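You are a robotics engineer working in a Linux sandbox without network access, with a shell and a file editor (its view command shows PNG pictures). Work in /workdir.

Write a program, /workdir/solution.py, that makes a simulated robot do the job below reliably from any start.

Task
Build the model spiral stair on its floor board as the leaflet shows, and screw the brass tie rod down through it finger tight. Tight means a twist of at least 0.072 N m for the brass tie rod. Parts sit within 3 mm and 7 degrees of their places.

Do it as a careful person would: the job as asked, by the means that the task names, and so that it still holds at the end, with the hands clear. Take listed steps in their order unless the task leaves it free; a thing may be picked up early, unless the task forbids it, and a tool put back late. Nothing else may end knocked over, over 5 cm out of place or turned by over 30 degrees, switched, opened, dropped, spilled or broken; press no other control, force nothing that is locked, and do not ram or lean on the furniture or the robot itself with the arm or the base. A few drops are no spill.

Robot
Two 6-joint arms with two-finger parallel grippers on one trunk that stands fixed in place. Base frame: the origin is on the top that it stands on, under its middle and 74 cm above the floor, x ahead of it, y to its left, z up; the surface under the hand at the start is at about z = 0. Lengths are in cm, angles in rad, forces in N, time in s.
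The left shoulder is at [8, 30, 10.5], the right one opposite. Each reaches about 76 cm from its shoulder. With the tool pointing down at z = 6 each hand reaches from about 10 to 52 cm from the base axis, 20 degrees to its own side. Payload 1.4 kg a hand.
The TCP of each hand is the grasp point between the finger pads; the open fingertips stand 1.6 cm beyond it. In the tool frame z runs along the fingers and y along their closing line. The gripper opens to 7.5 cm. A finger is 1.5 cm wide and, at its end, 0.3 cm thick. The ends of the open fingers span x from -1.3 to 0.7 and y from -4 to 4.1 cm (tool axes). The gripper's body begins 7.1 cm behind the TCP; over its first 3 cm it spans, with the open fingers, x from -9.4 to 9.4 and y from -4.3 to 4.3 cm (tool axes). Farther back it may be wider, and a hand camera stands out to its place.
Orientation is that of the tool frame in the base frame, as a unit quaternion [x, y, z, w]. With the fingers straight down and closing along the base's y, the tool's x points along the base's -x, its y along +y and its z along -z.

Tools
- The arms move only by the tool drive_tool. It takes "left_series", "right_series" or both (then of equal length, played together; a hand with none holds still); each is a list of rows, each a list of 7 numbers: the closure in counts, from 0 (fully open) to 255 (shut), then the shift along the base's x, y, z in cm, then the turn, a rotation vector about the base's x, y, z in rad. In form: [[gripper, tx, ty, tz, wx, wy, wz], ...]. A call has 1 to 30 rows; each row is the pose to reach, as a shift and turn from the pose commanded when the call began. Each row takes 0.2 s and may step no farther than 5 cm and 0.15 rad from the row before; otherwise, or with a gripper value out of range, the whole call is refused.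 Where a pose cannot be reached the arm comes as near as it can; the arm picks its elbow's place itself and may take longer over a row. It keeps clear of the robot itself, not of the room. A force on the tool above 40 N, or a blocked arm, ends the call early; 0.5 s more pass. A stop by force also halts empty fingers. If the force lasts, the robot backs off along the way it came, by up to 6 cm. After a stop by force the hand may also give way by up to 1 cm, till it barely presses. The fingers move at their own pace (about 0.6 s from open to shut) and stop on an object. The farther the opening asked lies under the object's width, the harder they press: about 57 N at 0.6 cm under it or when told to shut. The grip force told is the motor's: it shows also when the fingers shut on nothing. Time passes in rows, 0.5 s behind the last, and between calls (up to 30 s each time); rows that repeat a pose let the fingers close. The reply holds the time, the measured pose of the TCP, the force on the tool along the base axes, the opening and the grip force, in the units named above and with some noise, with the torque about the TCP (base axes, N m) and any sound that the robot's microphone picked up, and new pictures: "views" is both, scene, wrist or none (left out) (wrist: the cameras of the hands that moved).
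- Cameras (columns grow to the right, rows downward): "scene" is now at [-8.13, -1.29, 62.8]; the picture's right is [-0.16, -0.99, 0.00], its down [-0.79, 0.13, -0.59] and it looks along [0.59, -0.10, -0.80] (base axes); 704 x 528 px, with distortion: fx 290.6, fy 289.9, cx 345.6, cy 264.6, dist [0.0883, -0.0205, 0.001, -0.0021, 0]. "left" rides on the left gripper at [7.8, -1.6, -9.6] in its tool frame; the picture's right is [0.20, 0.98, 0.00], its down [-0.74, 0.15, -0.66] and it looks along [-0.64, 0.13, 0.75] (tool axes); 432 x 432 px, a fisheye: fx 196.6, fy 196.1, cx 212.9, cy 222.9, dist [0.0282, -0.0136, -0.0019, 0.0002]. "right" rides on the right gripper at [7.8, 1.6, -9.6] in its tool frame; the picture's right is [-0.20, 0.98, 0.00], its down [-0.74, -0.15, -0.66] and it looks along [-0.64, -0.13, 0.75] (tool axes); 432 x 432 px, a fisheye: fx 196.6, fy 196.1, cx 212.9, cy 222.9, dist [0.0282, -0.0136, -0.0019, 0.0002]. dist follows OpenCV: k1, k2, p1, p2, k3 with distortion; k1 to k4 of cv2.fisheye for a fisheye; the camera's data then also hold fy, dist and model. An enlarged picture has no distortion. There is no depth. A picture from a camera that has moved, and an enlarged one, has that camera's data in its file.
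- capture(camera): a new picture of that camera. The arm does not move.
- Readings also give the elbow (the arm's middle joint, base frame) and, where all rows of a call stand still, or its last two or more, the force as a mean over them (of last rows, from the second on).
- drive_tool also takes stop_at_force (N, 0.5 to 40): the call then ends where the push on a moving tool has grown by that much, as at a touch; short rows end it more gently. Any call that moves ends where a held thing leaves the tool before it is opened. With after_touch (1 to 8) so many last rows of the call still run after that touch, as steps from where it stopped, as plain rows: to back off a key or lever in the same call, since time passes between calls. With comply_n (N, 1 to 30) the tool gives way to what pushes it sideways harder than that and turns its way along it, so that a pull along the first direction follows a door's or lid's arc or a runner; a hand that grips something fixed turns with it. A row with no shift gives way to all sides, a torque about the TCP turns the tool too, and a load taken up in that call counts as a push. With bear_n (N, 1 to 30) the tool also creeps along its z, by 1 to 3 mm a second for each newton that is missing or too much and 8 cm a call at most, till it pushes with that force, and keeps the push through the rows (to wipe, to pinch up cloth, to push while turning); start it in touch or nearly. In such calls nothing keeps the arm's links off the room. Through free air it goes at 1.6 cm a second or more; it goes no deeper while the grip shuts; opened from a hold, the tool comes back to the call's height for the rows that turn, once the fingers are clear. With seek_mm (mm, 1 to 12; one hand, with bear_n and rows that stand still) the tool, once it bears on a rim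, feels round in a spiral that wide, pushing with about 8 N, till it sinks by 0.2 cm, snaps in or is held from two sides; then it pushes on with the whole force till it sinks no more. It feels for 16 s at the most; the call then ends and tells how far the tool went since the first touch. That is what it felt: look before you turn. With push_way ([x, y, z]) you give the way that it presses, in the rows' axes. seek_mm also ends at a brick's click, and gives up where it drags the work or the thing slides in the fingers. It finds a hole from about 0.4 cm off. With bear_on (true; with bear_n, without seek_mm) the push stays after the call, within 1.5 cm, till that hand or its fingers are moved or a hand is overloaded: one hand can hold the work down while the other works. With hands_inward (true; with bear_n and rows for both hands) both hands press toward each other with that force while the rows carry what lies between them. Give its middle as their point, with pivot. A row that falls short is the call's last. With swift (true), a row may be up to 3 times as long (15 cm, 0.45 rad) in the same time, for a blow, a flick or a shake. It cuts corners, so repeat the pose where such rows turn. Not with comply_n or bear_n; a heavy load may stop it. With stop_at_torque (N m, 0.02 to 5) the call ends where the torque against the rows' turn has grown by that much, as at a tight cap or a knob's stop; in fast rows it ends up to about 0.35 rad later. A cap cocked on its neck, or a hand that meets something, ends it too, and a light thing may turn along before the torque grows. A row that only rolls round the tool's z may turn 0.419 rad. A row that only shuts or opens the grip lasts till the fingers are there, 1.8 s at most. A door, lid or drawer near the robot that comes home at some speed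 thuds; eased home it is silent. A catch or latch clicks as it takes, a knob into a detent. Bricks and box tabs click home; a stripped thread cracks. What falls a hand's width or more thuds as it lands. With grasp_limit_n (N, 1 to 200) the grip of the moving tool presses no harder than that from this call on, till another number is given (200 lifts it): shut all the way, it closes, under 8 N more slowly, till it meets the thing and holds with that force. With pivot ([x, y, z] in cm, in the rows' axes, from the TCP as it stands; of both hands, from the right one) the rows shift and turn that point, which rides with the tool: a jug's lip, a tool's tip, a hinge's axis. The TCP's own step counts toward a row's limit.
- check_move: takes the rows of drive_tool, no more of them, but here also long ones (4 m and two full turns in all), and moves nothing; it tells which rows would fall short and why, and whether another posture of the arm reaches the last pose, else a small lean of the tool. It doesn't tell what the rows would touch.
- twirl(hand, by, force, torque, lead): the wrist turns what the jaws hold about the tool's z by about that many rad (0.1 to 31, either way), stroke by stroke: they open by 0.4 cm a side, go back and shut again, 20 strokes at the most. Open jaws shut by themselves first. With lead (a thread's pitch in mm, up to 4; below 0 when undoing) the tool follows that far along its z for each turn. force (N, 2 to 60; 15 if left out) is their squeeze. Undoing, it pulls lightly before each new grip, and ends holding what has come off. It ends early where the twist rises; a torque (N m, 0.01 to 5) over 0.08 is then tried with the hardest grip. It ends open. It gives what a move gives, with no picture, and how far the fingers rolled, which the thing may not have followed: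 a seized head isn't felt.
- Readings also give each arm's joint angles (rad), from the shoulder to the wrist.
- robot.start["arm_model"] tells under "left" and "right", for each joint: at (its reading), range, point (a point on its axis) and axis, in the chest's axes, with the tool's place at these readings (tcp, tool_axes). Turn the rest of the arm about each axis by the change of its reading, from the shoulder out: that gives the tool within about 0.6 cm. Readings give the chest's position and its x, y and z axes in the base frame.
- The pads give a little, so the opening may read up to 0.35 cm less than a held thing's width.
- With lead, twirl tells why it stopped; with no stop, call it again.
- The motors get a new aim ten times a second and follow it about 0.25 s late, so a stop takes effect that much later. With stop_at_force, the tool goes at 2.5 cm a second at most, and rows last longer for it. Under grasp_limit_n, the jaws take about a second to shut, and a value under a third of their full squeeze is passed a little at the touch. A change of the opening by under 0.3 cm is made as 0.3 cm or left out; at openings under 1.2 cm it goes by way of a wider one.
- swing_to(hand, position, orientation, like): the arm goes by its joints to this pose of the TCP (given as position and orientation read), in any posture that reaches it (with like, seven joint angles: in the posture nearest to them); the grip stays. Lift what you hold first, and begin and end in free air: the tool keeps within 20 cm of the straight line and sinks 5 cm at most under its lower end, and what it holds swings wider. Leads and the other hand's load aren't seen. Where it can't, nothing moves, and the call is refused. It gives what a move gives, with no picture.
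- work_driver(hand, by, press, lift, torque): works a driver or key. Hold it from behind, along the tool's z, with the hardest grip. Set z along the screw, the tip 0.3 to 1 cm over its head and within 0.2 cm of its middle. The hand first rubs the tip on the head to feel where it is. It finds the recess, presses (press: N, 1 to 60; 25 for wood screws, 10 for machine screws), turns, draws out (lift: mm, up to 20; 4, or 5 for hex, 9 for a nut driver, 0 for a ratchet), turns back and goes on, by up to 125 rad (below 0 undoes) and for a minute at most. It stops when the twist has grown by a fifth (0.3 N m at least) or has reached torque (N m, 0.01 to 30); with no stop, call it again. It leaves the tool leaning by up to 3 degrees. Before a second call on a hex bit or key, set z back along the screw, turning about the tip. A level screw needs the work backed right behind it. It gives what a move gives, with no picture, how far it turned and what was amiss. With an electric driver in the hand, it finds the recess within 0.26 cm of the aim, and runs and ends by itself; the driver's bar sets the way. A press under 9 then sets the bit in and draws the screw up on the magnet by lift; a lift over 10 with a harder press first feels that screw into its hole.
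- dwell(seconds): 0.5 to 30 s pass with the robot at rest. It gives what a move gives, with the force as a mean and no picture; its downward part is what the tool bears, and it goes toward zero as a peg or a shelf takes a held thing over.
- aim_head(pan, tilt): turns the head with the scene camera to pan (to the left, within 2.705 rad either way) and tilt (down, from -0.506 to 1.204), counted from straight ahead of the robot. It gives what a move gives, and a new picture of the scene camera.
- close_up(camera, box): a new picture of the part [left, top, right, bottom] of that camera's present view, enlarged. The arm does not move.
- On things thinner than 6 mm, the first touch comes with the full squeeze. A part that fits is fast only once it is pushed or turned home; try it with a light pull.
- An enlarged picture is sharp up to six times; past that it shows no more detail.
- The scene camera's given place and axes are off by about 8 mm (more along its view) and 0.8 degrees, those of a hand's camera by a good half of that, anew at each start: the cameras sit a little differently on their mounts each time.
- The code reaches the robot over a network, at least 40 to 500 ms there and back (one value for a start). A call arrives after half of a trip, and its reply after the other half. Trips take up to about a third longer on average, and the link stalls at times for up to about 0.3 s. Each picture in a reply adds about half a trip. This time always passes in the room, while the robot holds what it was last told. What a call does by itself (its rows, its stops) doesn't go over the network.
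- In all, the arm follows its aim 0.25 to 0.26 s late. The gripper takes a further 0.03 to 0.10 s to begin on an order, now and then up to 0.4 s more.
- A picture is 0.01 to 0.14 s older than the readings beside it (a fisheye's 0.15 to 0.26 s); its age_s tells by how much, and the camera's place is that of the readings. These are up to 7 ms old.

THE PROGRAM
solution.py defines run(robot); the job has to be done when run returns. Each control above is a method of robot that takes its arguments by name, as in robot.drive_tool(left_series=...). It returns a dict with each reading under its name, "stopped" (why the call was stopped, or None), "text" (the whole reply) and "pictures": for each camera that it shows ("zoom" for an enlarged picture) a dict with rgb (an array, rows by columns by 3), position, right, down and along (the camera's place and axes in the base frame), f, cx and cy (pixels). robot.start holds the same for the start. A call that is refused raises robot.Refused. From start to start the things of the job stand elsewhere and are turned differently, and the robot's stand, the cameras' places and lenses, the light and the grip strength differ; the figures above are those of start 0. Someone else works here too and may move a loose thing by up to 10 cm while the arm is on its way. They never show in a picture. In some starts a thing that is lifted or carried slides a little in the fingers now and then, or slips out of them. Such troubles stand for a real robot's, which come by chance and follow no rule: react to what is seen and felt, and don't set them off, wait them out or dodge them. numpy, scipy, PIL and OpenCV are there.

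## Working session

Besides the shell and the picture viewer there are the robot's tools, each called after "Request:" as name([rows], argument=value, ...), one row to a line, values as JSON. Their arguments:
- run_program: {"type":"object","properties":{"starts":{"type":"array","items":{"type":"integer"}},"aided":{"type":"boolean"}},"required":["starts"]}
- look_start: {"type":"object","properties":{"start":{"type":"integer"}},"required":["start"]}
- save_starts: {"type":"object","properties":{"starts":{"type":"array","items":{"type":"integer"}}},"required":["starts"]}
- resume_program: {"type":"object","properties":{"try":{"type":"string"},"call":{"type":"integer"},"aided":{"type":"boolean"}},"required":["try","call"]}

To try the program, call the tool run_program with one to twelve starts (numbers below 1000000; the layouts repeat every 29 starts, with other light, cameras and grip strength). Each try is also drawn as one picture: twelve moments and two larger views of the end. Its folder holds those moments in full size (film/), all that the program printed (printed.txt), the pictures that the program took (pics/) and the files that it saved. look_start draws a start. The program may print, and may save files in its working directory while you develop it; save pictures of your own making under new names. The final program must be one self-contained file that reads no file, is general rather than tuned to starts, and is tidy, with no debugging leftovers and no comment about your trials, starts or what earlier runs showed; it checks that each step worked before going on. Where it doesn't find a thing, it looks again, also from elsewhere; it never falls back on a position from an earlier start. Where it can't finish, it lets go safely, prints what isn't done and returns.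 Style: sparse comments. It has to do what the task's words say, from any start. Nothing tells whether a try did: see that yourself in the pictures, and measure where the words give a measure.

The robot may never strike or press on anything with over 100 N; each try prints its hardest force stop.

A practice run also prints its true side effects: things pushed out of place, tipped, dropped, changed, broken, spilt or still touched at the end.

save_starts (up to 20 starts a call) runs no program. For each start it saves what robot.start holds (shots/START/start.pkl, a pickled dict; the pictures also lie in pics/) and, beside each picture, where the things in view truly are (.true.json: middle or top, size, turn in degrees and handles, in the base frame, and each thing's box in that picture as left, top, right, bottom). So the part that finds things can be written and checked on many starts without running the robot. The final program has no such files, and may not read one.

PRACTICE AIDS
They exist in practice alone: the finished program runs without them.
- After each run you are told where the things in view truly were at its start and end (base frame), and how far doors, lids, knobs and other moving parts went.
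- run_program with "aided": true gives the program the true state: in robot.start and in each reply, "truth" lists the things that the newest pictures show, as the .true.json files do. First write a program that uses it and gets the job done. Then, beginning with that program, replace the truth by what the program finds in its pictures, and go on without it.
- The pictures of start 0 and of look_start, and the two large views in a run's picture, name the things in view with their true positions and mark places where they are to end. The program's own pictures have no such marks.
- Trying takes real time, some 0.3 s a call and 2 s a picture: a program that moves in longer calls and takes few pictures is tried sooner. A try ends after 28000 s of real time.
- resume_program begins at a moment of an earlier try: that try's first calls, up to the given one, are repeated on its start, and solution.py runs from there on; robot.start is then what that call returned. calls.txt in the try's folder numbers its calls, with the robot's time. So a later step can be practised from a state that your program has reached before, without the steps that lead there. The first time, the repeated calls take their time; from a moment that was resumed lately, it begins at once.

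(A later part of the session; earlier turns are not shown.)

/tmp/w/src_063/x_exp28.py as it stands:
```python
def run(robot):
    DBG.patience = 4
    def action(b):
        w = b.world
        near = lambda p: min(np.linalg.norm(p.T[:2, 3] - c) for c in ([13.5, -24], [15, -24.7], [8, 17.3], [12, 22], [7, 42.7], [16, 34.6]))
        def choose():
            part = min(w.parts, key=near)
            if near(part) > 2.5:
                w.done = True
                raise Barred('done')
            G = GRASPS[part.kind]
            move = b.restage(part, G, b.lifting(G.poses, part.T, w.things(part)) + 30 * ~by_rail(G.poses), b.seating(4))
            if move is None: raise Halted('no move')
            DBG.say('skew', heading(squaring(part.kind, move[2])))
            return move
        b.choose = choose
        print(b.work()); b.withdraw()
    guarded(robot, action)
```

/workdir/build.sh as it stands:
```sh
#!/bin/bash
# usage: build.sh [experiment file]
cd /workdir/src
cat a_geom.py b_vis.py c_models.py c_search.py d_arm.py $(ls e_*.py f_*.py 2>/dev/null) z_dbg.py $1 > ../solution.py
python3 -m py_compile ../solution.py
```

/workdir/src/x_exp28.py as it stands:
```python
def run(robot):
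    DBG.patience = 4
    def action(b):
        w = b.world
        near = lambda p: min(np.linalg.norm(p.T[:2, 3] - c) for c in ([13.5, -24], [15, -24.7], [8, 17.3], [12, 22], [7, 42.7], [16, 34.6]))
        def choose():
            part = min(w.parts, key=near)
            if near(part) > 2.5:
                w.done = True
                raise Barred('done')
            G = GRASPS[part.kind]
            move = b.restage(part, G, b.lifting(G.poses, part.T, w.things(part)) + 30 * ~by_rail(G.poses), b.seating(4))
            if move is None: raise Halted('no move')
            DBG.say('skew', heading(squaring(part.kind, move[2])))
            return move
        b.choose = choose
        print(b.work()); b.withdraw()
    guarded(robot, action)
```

```bash
cd /workdir; cat src/f_4rod.py
```

```text
# ---------------------------------------------------------------- the tie rod

YAWS = np.radians(np.arange(-180, 180, 10))
KNOB_BOX = block([-1.2, 1.2], [-1.2, 1.2], [ROD_SHAFT - 1.2, ROD_SHAFT + 2.4])
MOUTH_BOX = block([-1, 1], [-1, 1], [TOP, TOP + 1.5])


def knob_grasp(yaw, tilt):
    """The tool's pose in the rod's frame with the knob between the finger pads; steep fingers take it by their edge."""
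    R = tool_axes(yaw, tilt)
    return pose(R, (ROD_SHAFT + 0.8) * UP - R @ [np.interp(tilt, [0.8, 0.9], [0, -0.25]), 0, 0.8])


class Threader(Stacker):
    def round_column(self, arm, radius=1.5):
        """The room, but for the rod and the column that it goes into."""
        world = self.world
        room = world.room(arm, world.things(world.rod))
        room.balls = room.balls[np.linalg.norm(room.balls[:, :2] - world.board.T[:2, 3], axis=1) > radius]
        return room

    def threading(self, arm, grasps, leeway):
        """The effort of lowering the rod through the column with the best of these grasps, and its first and last yaw."""
        world, room = self.world, self.round_column(arm)
        axis = world.board.T[:3, 3]
        cost = np.array([effort(arm, room, [pose(None, axis + h * UP)], grasps, 0, leeway) for h in np.linspace(TOP + 0.6, ROD_REST + 0.3, 9)])
        sightline = axis - world.whole.eye
        in_the_way = np.clip(0.9 - np.abs(wrap(YAWS - math.atan2(sightline[1], sightline[0]))), 0, 1)
        plans = []
        for i, j in itertools.product(np.flatnonzero(np.isfinite(cost[0])), np.flatnonzero(np.isfinite(cost[-1]))):
            way = cost[np.arange(9), np.round(np.interp(np.arange(9), [1, 6], [i, j])).astype(int)]
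            plans.append((way.max() + way.mean() + 15 * in_the_way[i] + 3 * in_the_way[j] + 0.1 * abs(i - j), tuple(YAWS[[i, j]])))
        return min(plans, default=(np.inf, None))

    def plan_rod(self, leeway=0.0):
        """The arm and the grasp with which to take the rod."""
        world, plans = self.world, []
        foot, lying = world.rod.T, world.rod.fallen
        for arm, tilt in itertools.product(self.arms, (0.6, 0.65, 0.7, 0.75, 0.8, 0.9, 1.0, 1.1, 1.2)):
            grasps = np.array([knob_grasp(yaw, tilt) for yaw in YAWS])
            takes = knob_grasp(0, tilt)[None] if lying else grasps
            room = world.room(arm, world.things(world.rod))
            take = np.maximum(effort(arm, room, [raised(foot, h) for h in (0, 3, 7)], takes, 0, leeway * lying),
                              effort(arm, room, [foot], takes @ pose(None, -5 * UP), 0, leeway * lying))
            plans.append((take.min() + self.threading(arm, grasps, leeway)[0] + 10 * abs(tilt - 0.9), arm, takes[take.argmin()]))
        cost, arm, grasp = min(plans, key=lambda p: p[0])
        DBG.say('rod plan', cost, arm.side, 'tilt', math.acos(-grasp[2, 2]), 'yaw', np.degrees(math.atan2(grasp[1, 2], grasp[0, 2])))  #D
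        if np.isinf(cost) and leeway > 0.5:
            raise Halted('the tie rod is out of reach')
        return self.plan_rod(leeway + 0.4) if np.isinf(cost) else (arm, grasp)

    def rod_views(self, arm, L):
        knob = arm.look(apply(L, KNOB_BOX))
        return [arm.look(), knob]

    def sight_standing(self, arm):
        """The pose of the rod in its stand; None if that has been moved."""
        world = self.world
        view, tool = arm.look(), arm.tool
        rack = self.seek(arm, view, [arm.body()], RACK, world.stand.T)
        moved = np.linalg.norm(between(tool @ rack, world.stand.T)[:2]) > 2.5
        world.put_rack(tool @ rack if moved else pose(rz(heading(tool @ rack)), world.stand.T[:3, 3]))
        DBG.say('rack', between(tool @ rack, world.stand.T) * U)  #D
        DBG.draw('rack', [view], [(RACK.solids, rack)], [arm.body()])  #D
        arm.anchor(rack, world.stand.T)
        if moved:
            return None
        L = inv(arm.tool) @ world.rod.T
        others = [arm.body(), (STAND.solids, rack)]
        views = self.rod_views(arm, L)
        L, share, _ = fit_rod(L, views, others, 0.6)
        DBG.say('rod', between(arm.tool @ L, world.rod.T) * U, share)  #D
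        DBG.draw('rod', views, [(ROD.solids, L)], others)  #D
        if share < 0.4:
            raise Halted('the tie rod is not to be seen in its stand')
        return pose(onto(UP, (arm.tool @ L)[:3, 2]), (arm.tool @ L)[:3, 3])

    def sight_lying(self, arm):
        """The pose of the rod on the table, a little high so that the fingertips stay off that."""
        view, hiding, known = arm.look().moved(arm.tool), [(arm.body()[0], arm.tool)], self.world.rod.T
        middle = (known @ inv(ROD_LYING))[:2, 3]
        T = search(ROD.pattern, view, evidence(view, hiding), middle - 3, middle + 3, ROD_LYING, turns=180, most=1)[0][1]
        T = fit_rod(T, [view], hiding, 0.75)[0]
        views = [view, arm.closer(apply(T, KNOB_BOX), 1.5)]
        T, share, _ = fit_rod(T, views, hiding, 0.3)
        DBG.say('lying', between(T, known) * U, share, apply(T, ROD_SHAFT * UP))  #D
        DBG.draw('lying', views, [(ROD.solids, T)], hiding)  #D
        if share < 0.6:
            arm.barred.append(arm.joints)
            raise Halted('the tie rod is not to be seen on the table')
        return raised(T @ pose(rz(math.atan2(-T[2, 1], -T[2, 0]))), 0.15)

    def take_rod(self):
        world = self.world
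        arm, grasp = self.plan_rod()
        self.acquaint(arm)
        self.move(arm, world.rod.T @ grasp @ pose(None, -5 * UP))
        rod = self.sight_lying(arm) if world.rod.fallen else self.sight_standing(arm)
        if rod is None:
            return
        arm.line(rod @ grasp, 1.2)
        arm.settle(rod @ grasp, near=(0.07, 0.07, 0.08), angle=0.02)
        L = inv(arm.tool) @ rod
        arm.grip(0, 20)
        DBG.say('gripped rod', arm.gap, arm.read('gripper_force'))  #D
        if not 1.1 < arm.gap < 1.9:
            raise Halted('the grasp missed the knob')
        world.held, world.rod, world.rod_drawn = Hold(arm, world.rod, L), None, True
        arm.line(raised(arm.tool, 7), 0.8)

    def lay_rod(self):
        """Lays the held rod on a bare place, tip first and with the knob as low as the hand can bring it."""
        world, hold = self.world, self.world.held
        arm, leans = hold.arm, np.array([1.5, 1.4, 1.25, 1.1])
        L = hold.L @ pose(rz(math.atan2(hold.L[2, 1], hold.L[2, 0])))
        grasps = np.array([pose(about(1, lean), ROD_LYING[:3, 3] + 0.3 * UP) @ inv(L) for lean in leans])
        room, foot = world.room(arm, world.things()), block(np.linspace(-11, 11, 12), [-3, 0, 3], [0])
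        plans = [(cost, T @ grasp) for T in itertools.islice(self.bare_places(foot, world.things()), 200)
                 for cost, grasp in zip(effort(arm, room, [T, raised(T, 8)], grasps) - 20 * leans, grasps)]
        cost, goal = min(plans, key=lambda p: p[0])
        DBG.say('lay rod', cost, len(plans), (goal @ L)[:3, 3], (goal @ L)[:3, 2])  #D
        if np.isinf(cost):
            raise Halted('there is no place for the tie rod')
        self.move(arm, raised(goal, 8), goal)
        arm.line(goal, 0.8)
        arm.grip(OPEN)
        world.held = None
        arm.line(raised(goal, 8))
        self.survey()

    def rod_in_hand(self):
        """The held rod's pose in the tool's frame, with its heading that of the hand."""
        hold = self.world.held
        arm = hold.arm
        views = self.rod_views(arm, hold.L) + [arm.look(apply(hold.L, block([-1, 1], [-1, 1], [-1, 1.5])))]
        L, share, _ = track_rod(hold.L, views, [arm.body()])
        DBG.say('rod held', between(hold.L, L) * U, share, arm.gap, 'knob', apply(L, [0, 0, ROD_SHAFT + 0.55]), DBG.knob, 'tip', DBG.score)  #D
        DBG.draw('rodheld', views, [(ROD.solids, L)], [arm.body()])  #D
        DBG.keep('rodheld', views, L=L, gap=arm.gap)  #D
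        if share < 0.55 or hold.lost:
            raise Halted('the tie rod is not in the fingers as it should be')
        hold.L = L @ pose(rz(math.atan2(L[2, 1], L[2, 0])))
        return hold.L

    def mouth(self, B, views, others, reach=0.15):
        """The top of the loose column, with the board's axes, near the board's pose B; the last view may show it shifted."""
        stair, n, fits = self.world.stair_model(), len(LANDING.solids), []
        shifts = block(*[np.arange(-1.08, 1.1, 0.12)] * 2, [0])
        for shift in sorted(shifts @ views[-1].T[:3, :3].T, key=np.linalg.norm):
            near = pose(None, shift) @ B
            top, share, agree = fit(LANDING.solids[:2], near @ self.world.stack[-1], views, others + [(stair[:-n] + stair[2 - n:], near)],
                                    reach, sigma=[reach / 3] * 3 + [1e-4] * 3)
            fits.append((share if share > 0.5 and agree > 25 else 0, top))
            if fits[-1][0] > 0.7:
                break
        DBG.mouth = len(fits), round(float(max(f[0] for f in fits)), 2)  #D
        return pose(B[:3, :3], apply(max(fits, key=lambda f: f[0])[1], RISE * UP))

    def sight_rod(self, reach=0.5, correct=True):
        """The held rod and the column's mouth in the tool's frame, and the line of sight to the tip in the mouth's, if that is seen."""
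        world, arm, L = self.world, self.world.held.arm, self.world.held.L
        stair, B = world.stair_model(), inv(arm.tool) @ world.board.T
        views = self.rod_views(arm, L)
        B = fit(stair, B, views[:1], [arm.body(), (ROD.solids, L)], reach)[0]
        views.append(arm.look(apply(B, MOUTH_BOX), 1.0))
        L, held, tip = track_rod(L, views, [arm.body(), (stair, B)])
        others = [arm.body(), (ROD.solids, L)]
        B, share, _ = fit(stair, B, views, others, 0.25)
        M = self.mouth(B, views[-1:], others)
        DBG.say('sight rod', show(inv(M) @ L), 'mouth', (inv(B) @ M)[:3, 3], DBG.mouth, 'knob', apply(L, [0, 0, ROD_SHAFT + 0.55]), DBG.knob, 'tip', DBG.score, held, share, 'innov', between(arm.tool @ M, raised(world.board.T, TOP)) * U, 'F', arm.read('contact_force'))  #D
        DBG.draw('sightrod', views, [(ROD.solids, L), (stair, B)], [arm.body()])  #D
        DBG.keep('sightrod', views, L=L, B=B, M=M, gap=arm.gap)  #D
        if min(held, share) < 0.5 or world.held.lost:
            raise Halted('the tie rod or the column is not to be seen')
        if correct:
            arm.anchor(B, world.board.T)
        return L, M, [] if tip is None else [apply(inv(M), [views[-1].eye, tip])]

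    def second_sight(self, rod, top):
        """The scene camera's line of sight to the tip, if that is seen; this and the rod's pose are in the mouth's frame."""
        seen = self.world.watch(top)
        if seen is None:
            return []
        view, top = seen
        B, hiding = top @ inv(self.world.stack[-1]), self.world.arm_bodies()[:-1]
        N = self.mouth(B, [view], hiding + [(ROD.solids, raised(B, TOP) @ rod)])
        tip = rod_tip(view, N @ rod)
        DBG.say('   second sight', tip is not None and apply(inv(N), tip), DBG.score, DBG.mouth)  #D
        DBG.draw('far', [view], [(ROD.solids, N @ rod if tip is None else pose((N @ rod)[:3, :3], tip))], hiding)  #D
        DBG.keep('far', [view], T=N @ rod, N=N, guess=N @ rod)  #D
        if tip is None or np.isfinite(cast(hiding, view.eye, unit(tip - view.eye)[None])[0][0]):
            return []
        return [apply(inv(N), [view.eye, tip])]

    def sight_tip(self, top):
        """As sight_rod, with the tip put where the lines of sight of both cameras meet."""
        L, M, lines = self.sight_rod()
        rod, across = inv(M) @ L, unit(np.cross(UP, apply(inv(M), self.world.held.arm.camera.eye)))
        weight = np.outer(across, across) / 0.08 ** 2 + np.diag(1 / np.square([0.5, 0.5, 0.12]))
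        pull = weight @ rod[:3, 3]
        for eye, place in lines + self.second_sight(rod, top):
            if pass_by(eye, place, rod[:3, 3]) < (1.0 if lines else 2.5):
                square = (np.eye(3) - np.outer(unit(place - eye), unit(place - eye))) / 0.04 ** 2
                weight, pull = weight + square, pull + square @ place
        tip = np.linalg.solve(weight, pull)
        return M @ pose(onto(rod[:3, 2], apply(rod, ROD_SHAFT * UP) - tip) @ rod[:3, :3], tip), M

    def enter(self, yaw, top):
        """Pecks at the column's mouth till the cameras show that the rod ends in it."""
        hold = self.world.held
        arm = hold.arm
        for attempt in range(8):
            aside = self.rng.normal(size=3) * [1, 1, 0] * 0.04 * max(attempt - 1, 0)
            for _ in range(7):
                L, M = self.sight_tip(top)
                hold.L, mouth, drift = L, (arm.tool @ M)[:3, 3] + aside, arm.dip(L)[1][:3]
                tip = (arm.tool @ L)[:3, 3] - mouth
                miss = np.linalg.norm(tip + tip[2] * drift)
                DBG.say('   tip', tip, 'miss', miss)  #D
                if miss < 0.1 and tip[2] < 0.7:
                    break
                if tip[2] < 0.15:
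                    arm.lower(L, tip[2] - 0.5)
                goal = pose(rz(yaw), mouth - (0.4 if miss < 0.4 else 0.9) * drift)
                arm.settle(goal, L, (0.05, 0.05, 0.13), (0.03, 0.03, 0.2), 4)
            else:
                continue
            for _ in range(3):
                left = (arm.tool @ L)[2, 3] - mouth[2] + 0.6
                if left > 0.15:
                    arm.lower(L, min(left, 0.5))
            now, M, lines = self.sight_rod(correct=False)
            depth = -(inv(M) @ now)[2, 3]
            misses = [pass_by(*line, -0.25 * UP) for line in lines + self.second_sight(inv(M) @ L, top)]
            DBG.say('PECK', depth, np.array(misses))  #D
            if depth > 0.3 and max(misses, default=1) < 0.45:
                return
            arm.lower(L, -0.5 - max(depth, 0))
        raise Halted('the tie rod will not go into the column')

    def thread(self, yaws, rest):
        """Lowers the rod through the loose column, steering so that its top stays where it stood."""
        world, top, steer, stalls = self.world, rest, np.zeros(6), 0
        hold, arm = world.held, world.held.arm
        mouth, to_mouth = raised(pose(None, world.board.T[:3, 3]), TOP), pose(None, RISE * UP)
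        aim = (arm.tool @ hold.L)[2, 3]
        for _ in range(25):
            L, along = hold.L, pose(None, (TOP - aim) * UP)
            goal = nudge(mouth, steer) @ pose(rz(np.interp(aim, [ROD_REST + 4.2, TOP - 0.6], yaws[::-1])))
            arm.line(goal @ inv(L @ along), 0.6)
            arm.settle(goal, L @ along, (0.13, 0.13, 0.5), (0.02, 0.02, 0.2), 3)
            now, share = fit_knob(L, arm.look(apply(L, KNOB_BOX)), [arm.body(), (world.stair_model(), inv(arm.tool) @ world.board.T)])
            slip = apply(inv(L) @ now, ROD_SHAFT * UP) - ROD_SHAFT * UP
            if share > 0.5 and abs(slip[2]) > 0.15:
                hold.L = L @ pose(None, slip[2] * UP)
            height = (arm.tool @ hold.L)[2, 3]
            seen, lean = world.watch(top, 0.8), np.zeros(6)
            if seen:
                top = seen[1]
                lean = between(rest @ to_mouth, top @ to_mouth) * [1, 1, 0, 1, 1, 0]
            DBG.say('thread', aim, height, 'lean', lean * U, 'steer', steer * U, 'slip', slip, share, 'F', arm.read('contact_force'))  #D
            steer -= lean * ([0.7] * 3 + [0.5 * (height < TOP - 3)] * 3)
            stalls += height > aim + 0.8
            if stalls > 3 or hold.lost:
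                break
            if np.linalg.norm(lean[:2]) < 0.35:
                if height < ROD_REST + 0.55:
                    return
                aim = max(ROD_REST + 0.2, min(aim, height) - (1.5 if height > TOP - 2 else 2.5))
        raise Halted('the tie rod sticks in the column')

    def bed(self):
        """Sets the rod's tip down on the thread, since even a short drop can throw the loose column over."""
        arm, L = self.world.held.arm, self.world.held.L
        for depth in (0.3, 0.3, 0.5, 0.7):
            before = (arm.tool @ L)[2, 3]
            arm.lower(L, depth)
            height = (arm.tool @ L)[2, 3]
            DBG.say('bed', before, height, arm.read('contact_force'))  #D
            if height < ROD_REST - 0.3 or before - height < 0.1 * depth and (depth > 0.3 or height < ROD_REST + 0.1):
                break
        arm.send([arm.joints])

    def insert_rod(self):
        world = self.world
        arm, L = world.held.arm, self.rod_in_hand()
        grasps = np.array([pose(rz(yaw)) @ inv(L) for yaw in YAWS])
        yaws = next(filter(None, (self.threading(arm, grasps, leeway)[1] for leeway in (0, 0.3, 0.6, 1, 1.3))), None)
        DBG.say('threading', yaws and np.degrees(yaws))  #D
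        if yaws is None:
            raise Halted('the column is out of reach')
        top = world.board.T @ world.stack[-1]
        earlier = world.watch(top, 0.8)
        over = [pose(rz(yaws[0]) @ about(1, -lean), world.board.T[:3, 3] + (TOP + 2.1) * UP) @ inv(L) for lean in (0, 0.07, 0.14)]
        self.move(arm, max(over, key=lambda T: min(arm.chain.spare(arm.solve(T)), 0.08)))
        self.rod_in_hand()
        world.held.L = self.sight_rod(1.5)[0]
        seen = world.watch(top, 0.8) or earlier
        if seen is None:
            raise Halted('the column is not where it was')
        save_state(self, 'over')  #D
        self.enter(yaws[0], seen[1])
        try:
            self.thread(yaws, seen[1])
            self.bed()
        finally:
            arm.grip(2.1, 20)
            arm.grip(OPEN)
            world.held, world.rod = None, Thing(ROD, pose(None, world.board.T[:3, 3] + ROD_REST * UP))
        DBG.say('RELEASED', world.watch(seen[1], 0.8) and DBG.true('brass tie rod'), DBG.true('stair landing'))  #D
        self.draw_back(arm)
```

```bash
cd /workdir; cat src/f_5screw.py; cat src/x_full.py
```

```text
# ---------------------------------------------------------------- screwing the rod down

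PITCH = 0.07
TIGHT = 0.18  # well over the twist asked, since the joints' friction shows in the reading
GENTLE, FIRM = 20, 60


def turning_grasp(yaw, tilt):
    """As knob_grasp, but with the fingertips above the knob's underside, clear of the column."""
    R = tool_axes(yaw, tilt)
    return pose(R, polar(-0.2, yaw, ROD_SHAFT + 0.37) - R @ [0.4, 0, 1.6])


class Crank:
    """One hand's way round the knob, clockwise from the first yaw to the last."""

    def __init__(self, world, arm, tilt, yaws):
        self.world, self.arm, self.tilt = world, arm, tilt
        self.first, self.middle, self.last = np.linspace(*yaws, 3)

    @property
    def yaw(self):
        return heading(self.arm.tool @ inv(turning_grasp(0, self.tilt)))

    def grasp(self, yaw, height=0.0):
        return raised(self.world.rod.T, height) @ turning_grasp(yaw, self.tilt)

    def swing(self, goal, height=0.0, hop=0.0, stride=0.12, **options):
        """Goes round to a yaw at a height over the grasp, and by hop higher on the way."""
        shares = np.linspace(0, 1, 2 + int(abs(goal - self.yaw) / stride))[1:]
        yaws, heights = self.yaw + shares * (goal - self.yaw), height + np.interp(shares, [0.7, 1], [hop, 0])
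        qs = self.arm.solve(np.array([self.grasp(*place) for place in zip(yaws, heights)]))
        if not self.arm.chain.spare(qs).min() > -0.02:
            raise Halted('the knob is out of reach')
        self.arm.follow(qs, **options)

    def shut(self, yaw, force, height=0.0, width=1.45):
        """Grips; tells whether the fingers hold something of this width."""
        self.arm.settle(self.grasp(yaw, height), near=(0.15, 0.15, 0.11), angle=0.035, rounds=3)
        self.arm.grip(0, force)
        return abs(self.arm.gap - width) < 0.2

    def stroke(self, press):
        """Turns the gripped knob; gives 1 if its twist stopped the hand, a half if it slipped from the fingers, else 0."""
        try:
            self.swing(self.last, -press, stride=0.09, stop_at_torque=TIGHT)
        except Halted as stop:
            if 'torque' in str(stop):
                return 1
            if 'left the tool' in str(stop):
                return 0.5
            raise
        return 0


class Screwer(Threader):
    straightened = 0

    def plan_turn(self, depth):
        """The widest run of yaws through which a hand can turn the knob, and reach so far below it."""
        plans = []
        stages = [pose(None, self.world.board.T[:3, 3] + (TOP - ROD_SHAFT + h) * UP) for h in (-depth, 0.4, 1.3)]
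        for arm, tilt in itertools.product(self.arms, (0.3, 0.4, 0.45, 0.5, 0.6, 0.7)):
            room = self.round_column(arm, 1.5 + 2.5 * depth)
            cost = effort(arm, room, stages, np.array([turning_grasp(yaw, tilt) for yaw in YAWS]))
            for i, j in itertools.combinations(range(len(YAWS)), 2):
                if j - i > 2:
                    plans.append((cost[i:j + 1].max() + 6 * tilt - min(j - i, 10), arm, tilt, YAWS[[j, i]]))
        cost, *plan = min(plans, key=lambda p: p[0])
        DBG.say('turn plan', cost, plan[0].side, plan[1], np.degrees(plan[2]))  #D
        if np.isinf(cost):
            raise Halted('the knob is out of reach')
        return Crank(self.world, *plan)

    def sight_knob(self, arm, reach=0.5):
        """Corrects the arm by the knob; gives the gap between the knob and the column."""
        world = self.world
        stair, rod = world.stair_model(), inv(world.board.T) @ world.rod.T
        views = [arm.look()]
        B = self.fit_stair(arm, views, [arm.body(), (ROD.solids, inv(arm.tool) @ world.rod.T)], reach)[0]
        views.append(arm.look(apply(B @ rod, KNOB_BOX), 1.3))
        B, share, _ = fit(stair, B, views, [arm.body(), (ROD.solids, B @ rod)], 0.25)
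        B = self.mouth(B, views, [arm.body(), (ROD.solids, B @ rod)], 0.3) @ pose(None, -TOP * UP)
        local, others = [v.moved(inv(B)) for v in views], [(arm.body()[0], inv(B)), (stair, np.eye(4))]
        rod, own, _ = fit_rod(rod, local, others, reach * 0.6, sigma=(0.02, 0.02, 1, 1e-4, 1e-4, 1e-4))
        knob = apply(rod, ROD_SHAFT * UP)
        DBG.say('sight knob', knob - TOP * UP, 'in hand', apply(B @ rod, [0, 0, ROD_SHAFT + 0.55]), share, own, 'innov', between(arm.tool @ raised(B, 0) @ pose(None, TOP * UP), raised(world.board.T, TOP)) * U)  #D
        DBG.draw('knob', views, [(ROD.solids, B @ rod), (stair, B)], [arm.body()])  #D
        DBG.keep('knob', views, L=B @ rod, B=B, gap=arm.gap)  #D
        if share < 0.45 or own < 0.4:
            raise Halted('the knob is not to be seen')
        arm.anchor(B @ pose(None, knob * [1, 1, 0]), world.board.T)
        return knob[2] - TOP

    def sight_twist(self, arm):
        """How far the board has turned, and the landing from its place on that, by a hand camera."""
        world, view, turns = self.world, arm.look().moved(arm.tool), []
        things = [world.board] + world.stacked(TREADS + 1)
        for thing in things[0], things[-1]:
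            hiding = [(arm.body()[0], arm.tool), world.rod.body] + [t.body for t in things if t is not thing]
            T, share, _ = max((fit(thing.kind.solids, thing.T @ pose(rz(turn)), [view], hiding, 0.3, sigma=(0.1, 0.1, 0.1, 0.005, 0.005, 0.1))
                               for turn in np.linspace(-0.2, 0.2, 9)), key=lambda f: f[2])
            DBG.say('sight twist', thing.kind.name, np.degrees(heading(inv(thing.T) @ T)), share)  #D
            if share < 0.5:
                raise Halted(f'the {thing.kind.name} is not to be seen')
            turns.append(heading(inv(thing.T) @ T))
        return turns[0], turns[1] - turns[0]

    def believe(self, gap):
        self.world.rod.T = pose(None, self.world.board.T[:3, 3] + (TOP - ROD_SHAFT + max(gap, 0)) * UP)
        return gap

    def reach_knob(self, depth=0.0):
        """Takes a hand over the knob and once along its way round it; gives that way, and the gap under the knob."""
        crank = self.plan_turn(depth)
        arm, height = crank.arm, 0.7
        self.acquaint(arm)
        self.move(arm, crank.grasp(crank.middle, height) @ pose(None, -4 * UP))
        self.believe(self.sight_knob(arm, 1.5))
        arm.line(crank.grasp(crank.middle, height), 1.2)
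        self.sight_knob(arm)
        for yaw in np.linspace(crank.last, crank.first, 4):
            crank.swing(yaw, height)
            gap = self.sight_knob(arm)
        return crank, self.believe(gap)

    def screw(self):
        """Turns the knob in strokes till it lies on the column and twice running stops the hand by its twist."""
        crank, start = self.reach_knob()
        arm, gap, stops, turned, look = crank.arm, start, 0, 0.0, True
        save_state(self, 'crank')  #D
        while turned < 16 * 2 * np.pi:
            crank.swing(crank.first, hop=0.4)
            if look or gap < 0.2 or self.rng.random() < 0.3:
                gap = self.believe(0.5 * gap + 0.5 * self.sight_knob(arm))
            press = min(0.1 + 0.01 * turned, 0.3) if gap > start - 0.12 and gap > 0.3 else 0
            stopped = crank.stroke(press) if crank.shut(crank.first, GENTLE if gap > 0.2 else FIRM) else 0
            angle = crank.first - crank.yaw
            DBG.say('STROKE', round(np.degrees(angle)), 'gap', gap, 'grip', arm.gap, arm.read('gripper_force'), 'stopped', stopped, 'M', arm.read('wrist_torque'), DBG.true('brass tie rod'), DBG.true('stair landing')[-1:], DBG.true('stair floor board'))  #D
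            arm.grip(OPEN, GENTLE)
            stops = stops + stopped if stopped else 0
            if stops >= (2 if angle < 0.35 else 3) and gap < 0.17:
                self.world.tight = True
                self.draw_back(arm)
                return
            if stops > 4:
                raise Halted('the tie rod binds before it is down')
            gap = self.believe(gap - PITCH * angle / (2 * np.pi))
            turned, look = turned + max(angle, 1.0), angle < crank.first - crank.last - 0.2
        raise Halted('the tie rod does not come tight')

    def straighten(self):
        """Turns the landing back to its place by its hub; where that has failed before, eases the rod first."""
        world, depth = self.world, 1.0
        self.straightened += 1
        if self.straightened > 6:
            raise Halted('the stair stays twisted')
        crank, gap = self.reach_knob(depth)
        arm, height, clamped, world.tight = crank.arm, -depth - max(gap, 0), gap < 0.15, False
        if clamped and self.straightened > 1:
            crank.swing(crank.last, hop=0.4)
            self.sight_knob(arm)
            if crank.shut(crank.last, FIRM):
                crank.swing(crank.first, stride=0.09)
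            DBG.say('SLACKENED', np.degrees(crank.yaw - crank.last), arm.gap, DBG.true('brass tie rod'))  #D
            arm.grip(OPEN, GENTLE)
        crank.swing(crank.middle, hop=0.4)
        self.sight_knob(arm)
        arm.line(crank.grasp(crank.middle, height), 0.7)
        if crank.shut(crank.middle, FIRM if clamped else GENTLE, height, 1.9):
            for _ in range(6):
                dragged, twist = self.sight_twist(arm)
                DBG.say('STRAIGHTEN from', np.degrees(crank.yaw), 'by', -np.degrees(twist), arm.gap, DBG.true('stair landing')[-1:], DBG.true('stair floor board'))  #D
                if abs(twist) < 0.025:
                    world.stack = [seat(level) for level in range(TREADS + 1)]
                if abs(twist) < 0.025 or abs(dragged) > 0.07:
                    break
                crank.swing(crank.yaw - np.clip(twist * (2 if clamped else 1), -0.1, 0.1), height, stride=0.03)
        DBG.say('STRAIGHTENED', np.degrees(crank.yaw), arm.gap)  #D
        arm.grip(OPEN, GENTLE)
        self.draw_back(arm)
def run(robot):
    DBG.patience = 9
    def action(b):
        print(b.work()); b.withdraw()
    guarded(robot, action)
```

```bash
cd /workdir; sed -i 's/ + 30 \* ~by_rail(G.poses)//' src/x_exp28.py; ./build.sh x_exp28.py; python3 dev/undef.py solution.py | grep -v "unused local"
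```

```text
unused globals ['Resumed', 'load_state', 'os', 'run', 'standing_grasps']
unused methods []
```

Request:
run_program(starts=[189,192,15,102,40], aided=true)

```text
start 189: the program ran to its end; ended at 202 s after 139 calls; force stops 0; side effects: none; picture: runs/064_start189/film.png
truly, at the start (base frame, cm): stair floor board middle [29.7, 13.8, 3.2], turned -97.0 degrees; stair tread middle [43.6, 27.8, 3.3], turned -82.0 degrees; stair tread middle [10.8, -0.4, 3.3], turned -99.0 degrees; stair tread middle [34.3, 29.2, 3.3], turned -41.0 degrees; stair tread middle [44.1, 9.7, 3.3], turned -100.0 degrees; stair tread middle [5.4, 17.1, 3.3], turned -176.0 degrees; stair tread middle [32.7, -5.8, 3.3], turned 86.0 degrees; stair tread middle [32.3, -16.9, 3.3], turned 176.0 degrees; stair tread middle [25.0, 29.6, 3.3], turned -54.0 degrees; stair landing middle [50.0, -6.0, 3.4], turned -102.0 degrees; brass tie rod middle [25.4, 39.1, 9.6], turned 90.0 degrees; red doll t-shirt middle [35.8, -37.8, 2.0], its own corners (two of the hem, then the upper outer ends) [[31.4, -35.7, 0.1], [34.6, -36.1, 0.2], [29.6, -34.8, 0.3], [38.9, -43.2, 0.1]], the middle of its top edge [36.6, -30.9, 0.2], 28% lying open; leaflet middle [62.4, 14.0, 13.3], turned -90.0 degrees; fire log pack middle [35.0, 55.0, 0.9], turned -82.0 degrees; brick panel pack middle [24.5, 55.0, 0.8], turned -10.0 degrees; brown card box right lid wing middle [32.5, 65.9, 0.2], turned to 0.0 degrees (shut 90.0, open 0.0)
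truly, at the end (base frame, cm): stair floor board middle [29.7, 13.8, 3.2], turned -97.0 degrees; stair tread middle [43.6, 27.8, 3.3], turned -82.0 degrees; stair tread middle [10.8, -0.4, 3.3], turned -99.0 degrees; stair tread middle [34.3, 29.2, 3.3], turned -41.0 degrees; stair tread middle [44.1, 9.7, 3.3], turned -100.0 degrees; stair tread middle [39.5, 44.4, 3.3], turned 8.0 degrees; stair tread middle [32.7, -5.8, 3.3], turned 86.0 degrees; stair tread middle [15.3, 38.8, 3.3], turned -173.0 degrees; stair tread middle [32.3, -16.9, 3.3], turned 176.0 degrees; stair tread middle [25.0, 29.6, 3.3], turned -54.0 degrees; stair landing middle [50.0, -6.0, 3.4], turned -102.0 degrees; brass tie rod middle [25.4, 39.1, 9.6], turned 90.0 degrees; brick panel pack middle [24.5, 55.0, 0.8], turned -10.0 degrees; fire log pack middle [35.0, 55.0, 0.9], turned -82.0 degrees; brown card box right side middle [14.8, 64.8, 0.2], turned to -0.0 degrees (shut 90.0, open 0.0); brown card box right lid wing middle [32.5, 65.9, 0.2], turned to 0.0 degrees (shut 90.0, open 0.0)
truly, parts that move: brown card box right lid wing turns from 90 (shut) to 0 (open) degrees: 0 at the start, 0 to 0 on the way, 0 at the end; brown card box right back ear turns from 90 (shut) to 0 (open) degrees: 0 at the start, 0 to 0 on the way, 0 at the end; brown card box right side turns from 90 (shut) to 0 (open) degrees: -0 at the start, -0 to -0 on the way, -0 at the end; brown card box right front ear turns from 90 (shut) to 0 (open) degrees: -0 at the start, -0 to -0 on the way, -0 at the end
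None
real 203 cpu 37 stack 0 tight False twist False 0 ['the arm fell short', 'the arm fell short']

start 192: the program ran to its end; ended at 110 s after 65 calls; force stops 0; side effects: none; picture: runs/064_start192/film.png
truly, at the start (base frame, cm): stair floor board middle [29.8, 16.9, 3.2], turned -83.0 degrees; stair tread middle [9.6, 42.3, 3.3], turned -10.0 degrees; stair tread middle [27.3, -1.5, 3.3], turned 150.0 degrees; stair tread middle [43.6, 58.0, 3.3], turned 122.0 degrees; stair tread middle [11.8, 7.9, 3.3], turned -151.0 degrees; stair tread middle [35.5, 41.7, 3.3], turned 169.0 degrees; stair tread middle [14.1, 21.3, 3.3], turned 70.0 degrees; stair tread middle [34.4, 34.2, 3.3], turned 150.0 degrees; stair tread middle [46.4, 18.1, 3.3], turned 71.0 degrees; stair tread middle [25.0, 35.9, 3.3], turned 40.0 degrees; stair landing middle [37.5, -3.9, 3.4], turned -68.0 degrees; brass tie rod middle [25.4, 49.1, 9.6], turned 90.0 degrees; red doll t-shirt middle [35.8, -27.8, 2.0], its own corners (two of the hem, then the upper outer ends) [[31.4, -25.7, 0.1], [34.6, -26.1, 0.2], [29.6, -24.8, 0.3], [38.9, -33.2, 0.1]], the middle of its top edge [36.6, -20.9, 0.2], 28% lying open; leaflet middle [62.7, 32.1, 13.3], turned -91.0 degrees; folded red doll t-shirt middle [35.3, -62.7, 1.0], turned -91.0 degrees; folded red doll t-shirt middle [34.5, -63.0, 3.0], turned -89.0 degrees
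truly, at the end (base frame, cm): stair floor board middle [29.8, 16.9, 3.2], turned -83.0 degrees; stair tread middle [37.7, 52.2, 3.3], turned 42.0 degrees; stair tread middle [27.3, -1.5, 3.3], turned 150.0 degrees; stair tread middle [43.6, 58.0, 3.3], turned 122.0 degrees; stair tread middle [11.8, 7.9, 3.3], turned -151.0 degrees; stair tread middle [35.5, 41.7, 3.3], turned 169.0 degrees; stair tread middle [14.1, 21.3, 3.3], turned 70.0 degrees; stair tread middle [34.4, 34.2, 3.3], turned 150.0 degrees; stair tread middle [46.4, 18.1, 3.3], turned 71.0 degrees; stair tread middle [25.0, 35.9, 3.3], turned 40.0 degrees; stair landing middle [37.5, -3.9, 3.4], turned -68.0 degrees; brass tie rod middle [25.4, 49.1, 9.6], turned 90.0 degrees; brick panel pack middle [24.5, 65.0, 0.8], turned -10.0 degrees; folded red doll t-shirt middle [34.5, -63.0, 3.0], turned -89.0 degrees; folded red doll t-shirt middle [35.3, -62.7, 1.0], turned -91.0 degrees; fire log pack middle [35.0, 65.0, 0.9], turned -82.0 degrees
truly, parts that move: brown card box right back ear turns from 90 (shut) to 0 (open) degrees: 0 at the start, 0 to 0 on the way, 0 at the end; brown card box right front ear turns from 90 (shut) to 0 (open) degrees: -0 at the start, -0 to -0 on the way, -0 at the end; brown card box right lid wing turns from 90 (shut) to 0 (open) degrees: 0 at the start, 0 to 0 on the way, 0 at the end
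None
real 97 cpu 8 stack 0 tight False twist False 0 []

start 15: the program ran to its end; ended at 102 s after 74 calls; force stops 0; side effects: none; picture: runs/064_start15/film.png
truly, at the start (base frame, cm): stair floor board middle [29.7, 13.8, 3.2], turned -97.0 degrees; stair tread middle [43.6, 27.8, 3.3], turned -82.0 degrees; stair tread middle [10.8, -0.4, 3.3], turned -99.0 degrees; stair tread middle [34.3, 29.2, 3.3], turned -41.0 degrees; stair tread middle [44.1, 9.7, 3.3], turned -100.0 degrees; stair tread middle [5.4, 17.1, 3.3], turned -176.0 degrees; stair tread middle [32.7, -5.8, 3.3], turned 86.0 degrees; stair tread middle [32.3, -16.9, 3.3], turned 176.0 degrees; stair tread middle [25.0, 29.6, 3.3], turned -54.0 degrees; stair landing middle [50.0, -6.0, 3.4], turned -102.0 degrees; brass tie rod middle [25.4, 39.1, 9.6], turned 90.0 degrees; red doll t-shirt middle [35.8, -37.8, 2.0], its own corners (two of the hem, then the upper outer ends) [[31.4, -35.7, 0.1], [34.6, -36.1, 0.2], [29.6, -34.8, 0.3], [38.9, -43.2, 0.1]], the middle of its top edge [36.6, -30.9, 0.2], 28% lying open; leaflet middle [62.4, 14.0, 13.3], turned -90.0 degrees; fire log pack middle [35.0, 55.0, 0.9], turned -82.0 degrees; brick panel pack middle [24.5, 55.0, 0.8], turned -10.0 degrees; brown card box right lid wing middle [32.5, 65.9, 0.2], turned to 0.0 degrees (shut 90.0, open 0.0)
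truly, at the end (base frame, cm): stair floor board middle [29.7, 13.8, 3.2], turned -97.0 degrees; stair tread middle [43.6, 27.8, 3.3], turned -82.0 degrees; stair tread middle [10.8, -0.4, 3.3], turned -99.0 degrees; stair tread middle [34.3, 29.2, 3.3], turned -41.0 degrees; stair tread middle [44.1, 9.7, 3.3], turned -100.0 degrees; stair tread middle [42.8, 40.4, 3.3], turned -13.0 degrees; stair tread middle [32.7, -5.8, 3.3], turned 86.0 degrees; stair tread middle [15.3, 38.8, 3.3], turned -173.0 degrees; stair tread middle [32.3, -16.9, 3.3], turned 176.0 degrees; stair tread middle [25.0, 29.6, 3.3], turned -54.0 degrees; stair landing middle [50.0, -6.0, 3.4], turned -102.0 degrees; brass tie rod middle [25.4, 39.1, 9.6], turned 90.0 degrees; brick panel pack middle [24.5, 55.0, 0.8], turned -10.0 degrees; brown card box right back ear middle [23.8, 64.8, 0.2], turned to 0.0 degrees (shut 90.0, open 0.0); fire log pack middle [35.0, 55.0, 0.9], turned -82.0 degrees; brown card box right side middle [14.8, 64.8, 0.2], turned to -0.0 degrees (shut 90.0, open 0.0)
truly, parts that move: brown card box right lid wing turns from 90 (shut) to 0 (open) degrees: 0 at the start, 0 to 0 on the way, 0 at the end; brown card box right back ear turns from 90 (shut) to 0 (open) degrees: 0 at the start, 0 to 0 on the way, 0 at the end; brown card box right side turns from 90 (shut) to 0 (open) degrees: -0 at the start, -0 to -0 on the way, -0 at the end; brown card box right front ear turns from 90 (shut) to 0 (open) degrees: -0 at the start, -0 to -0 on the way, -0 at the end
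None
real 98 cpu 12 stack 0 tight False twist False 0 []

start 102: the program ran to its end; ended at 184 s after 122 calls; force stops 0; side effects: none; picture: runs/064_start102/film.png
truly, at the start (base frame, cm): stair floor board middle [29.7, 13.8, 3.2], turned -97.0 degrees; stair tread middle [43.6, 27.8, 3.3], turned -82.0 degrees; stair tread middle [10.8, -0.4, 3.3], turned -99.0 degrees; stair tread middle [34.3, 29.2, 3.3], turned -41.0 degrees; stair tread middle [44.1, 9.7, 3.3], turned -100.0 degrees; stair tread middle [5.4, 17.1, 3.3], turned -176.0 degrees; stair tread middle [32.7, -5.8, 3.3], turned 86.0 degrees; stair tread middle [32.3, -16.9, 3.3], turned 176.0 degrees; stair tread middle [25.0, 29.6, 3.3], turned -54.0 degrees; stair landing middle [50.0, -6.0, 3.4], turned -102.0 degrees; brass tie rod middle [25.4, 39.1, 9.6], turned 90.0 degrees; red doll t-shirt middle [35.8, -37.8, 2.0], its own corners (two of the hem, then the upper outer ends) [[31.4, -35.7, 0.1], [34.6, -36.1, 0.2], [29.6, -34.8, 0.3], [38.9, -43.2, 0.1]], the middle of its top edge [36.6, -30.9, 0.2], 28% lying open; leaflet middle [62.4, 14.0, 13.3], turned -90.0 degrees; fire log pack middle [35.0, 55.0, 0.9], turned -82.0 degrees; brick panel pack middle [24.5, 55.0, 0.8], turned -10.0 degrees; brown card box right lid wing middle [32.5, 65.9, 0.2], turned to 0.0 degrees (shut 90.0, open 0.0)
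truly, at the end (base frame, cm): stair floor board middle [29.7, 13.8, 3.2], turned -97.0 degrees; stair tread middle [43.6, 27.8, 3.3], turned -82.0 degrees; stair tread middle [10.8, -0.4, 3.3], turned -99.0 degrees; stair tread middle [34.3, 29.2, 3.3], turned -41.0 degrees; stair tread middle [44.1, 9.7, 3.3], turned -100.0 degrees; stair tread middle [42.4, 41.0, 3.3], turned 6.0 degrees; stair tread middle [32.7, -5.8, 3.3], turned 86.0 degrees; stair tread middle [15.3, 38.8, 3.3], turned -173.0 degrees; stair tread middle [32.3, -16.9, 3.3], turned 176.0 degrees; stair tread middle [25.0, 29.6, 3.3], turned -54.0 degrees; stair landing middle [50.0, -6.0, 3.4], turned -102.0 degrees; brass tie rod middle [25.4, 39.1, 9.6], turned 90.0 degrees; brick panel pack middle [24.5, 55.0, 0.8], turned -10.0 degrees; fire log pack middle [35.0, 55.0, 0.9], turned -82.0 degrees; brown card box right side middle [14.8, 64.8, 0.2], turned to -0.0 degrees (shut 90.0, open 0.0); brown card box right lid wing middle [32.5, 65.9, 0.2], turned to 0.0 degrees (shut 90.0, open 0.0)
truly, parts that move: brown card box right lid wing turns from 90 (shut) to 0 (open) degrees: 0 at the start, 0 to 0 on the way, 0 at the end; brown card box right back ear turns from 90 (shut) to 0 (open) degrees: 0 at the start, 0 to 0 on the way, 0 at the end; brown card box right side turns from 90 (shut) to 0 (open) degrees: -0 at the start, -0 to -0 on the way, -0 at the end; brown card box right front ear turns from 90 (shut) to 0 (open) degrees: -0 at the start, -0 to -0 on the way, -0 at the end
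None
real 189 cpu 40 stack 0 tight False twist False 0 ['the arm fell short']

start 40: the program ran to its end; ended at 76 s after 56 calls; force stops 0; side effects: none; picture: runs/064_start40/film.png
truly, at the start (base frame, cm): stair floor board middle [32.5, -8.0, 3.2], turned -90.0 degrees; stair tread middle [42.9, 21.2, 3.3], turned 34.0 degrees; stair tread middle [17.8, -14.8, 3.3], turned -178.0 degrees; stair tread middle [31.4, 7.7, 3.3], turned 34.0 degrees; stair tread middle [34.5, -24.9, 3.3], turned 144.0 degrees; stair tread middle [41.5, 9.1, 3.3], turned -4.0 degrees; stair tread middle [32.0, -38.3, 3.3], turned -122.0 degrees; stair tread middle [21.3, 9.4, 3.3], turned 121.0 degrees; stair tread middle [17.2, -26.2, 3.3], turned -36.0 degrees; stair tread middle [16.5, -4.3, 3.3], turned 161.0 degrees; stair landing middle [48.0, -18.1, 3.4], turned -141.0 degrees; brass tie rod middle [25.4, 19.1, 9.6], turned 90.0 degrees; fire log pack middle [35.0, 35.0, 0.9], turned -82.0 degrees; brick panel pack middle [24.5, 35.0, 0.8], turned -10.0 degrees; brown card box right lid wing middle [32.5, 45.9, 0.2], turned to 0.0 degrees (shut 90.0, open 0.0); brown card box right back ear middle [23.8, 44.8, 0.2], turned to 0.0 degrees (shut 90.0, open 0.0)
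truly, at the end (base frame, cm): stair floor board middle [32.5, -8.0, 3.2], turned -90.0 degrees; stair tread middle [42.9, 21.2, 3.3], turned 34.0 degrees; stair tread middle [17.8, -14.8, 3.3], turned -178.0 degrees; stair tread middle [31.4, 7.7, 3.3], turned 34.0 degrees; stair tread middle [34.5, -24.9, 3.3], turned 144.0 degrees; stair tread middle [41.5, 9.1, 3.3], turned -4.0 degrees; stair tread middle [32.0, -38.3, 3.3], turned -122.0 degrees; stair tread middle [21.3, 9.4, 3.3], turned 121.0 degrees; stair tread middle [23.9, -33.0, 3.3], turned -147.0 degrees; stair tread middle [16.5, -4.3, 3.3], turned 161.0 degrees; stair landing middle [48.0, -18.1, 3.4], turned -141.0 degrees; brass tie rod middle [25.4, 19.1, 9.6], turned 90.0 degrees; brown card box back wall middle [23.8, 55.0, 0.2], turned to -0.0 degrees (shut 90.0, open 0.0); brown card box right back ear middle [23.8, 44.8, 0.2], turned to 0.0 degrees (shut 90.0, open 0.0); brown card box middle [14.8, 55.0, 0.2], turned -90.0 degrees; brown card box lid middle [32.3, 55.0, 0.2], turned to -0.0 degrees (shut 90.0, open 0.0)
truly, parts that move: brown card box right lid wing turns from 90 (shut) to 0 (open) degrees: 0 at the start, 0 to 0 on the way, 0 at the end; brown card box right back ear turns from 90 (shut) to 0 (open) degrees: 0 at the start, 0 to 0 on the way, 0 at the end; brown card box back wall turns from 90 (shut) to 0 (open) degrees: -0 at the start, -0 to -0 on the way, -0 at the end; brown card box lid turns from 90 (shut) to 0 (open) degrees: -0 at the start, -0 to -0 on the way, -0 at the end
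None
real 78 cpu 12 stack 0 tight False twist False 0 []
```

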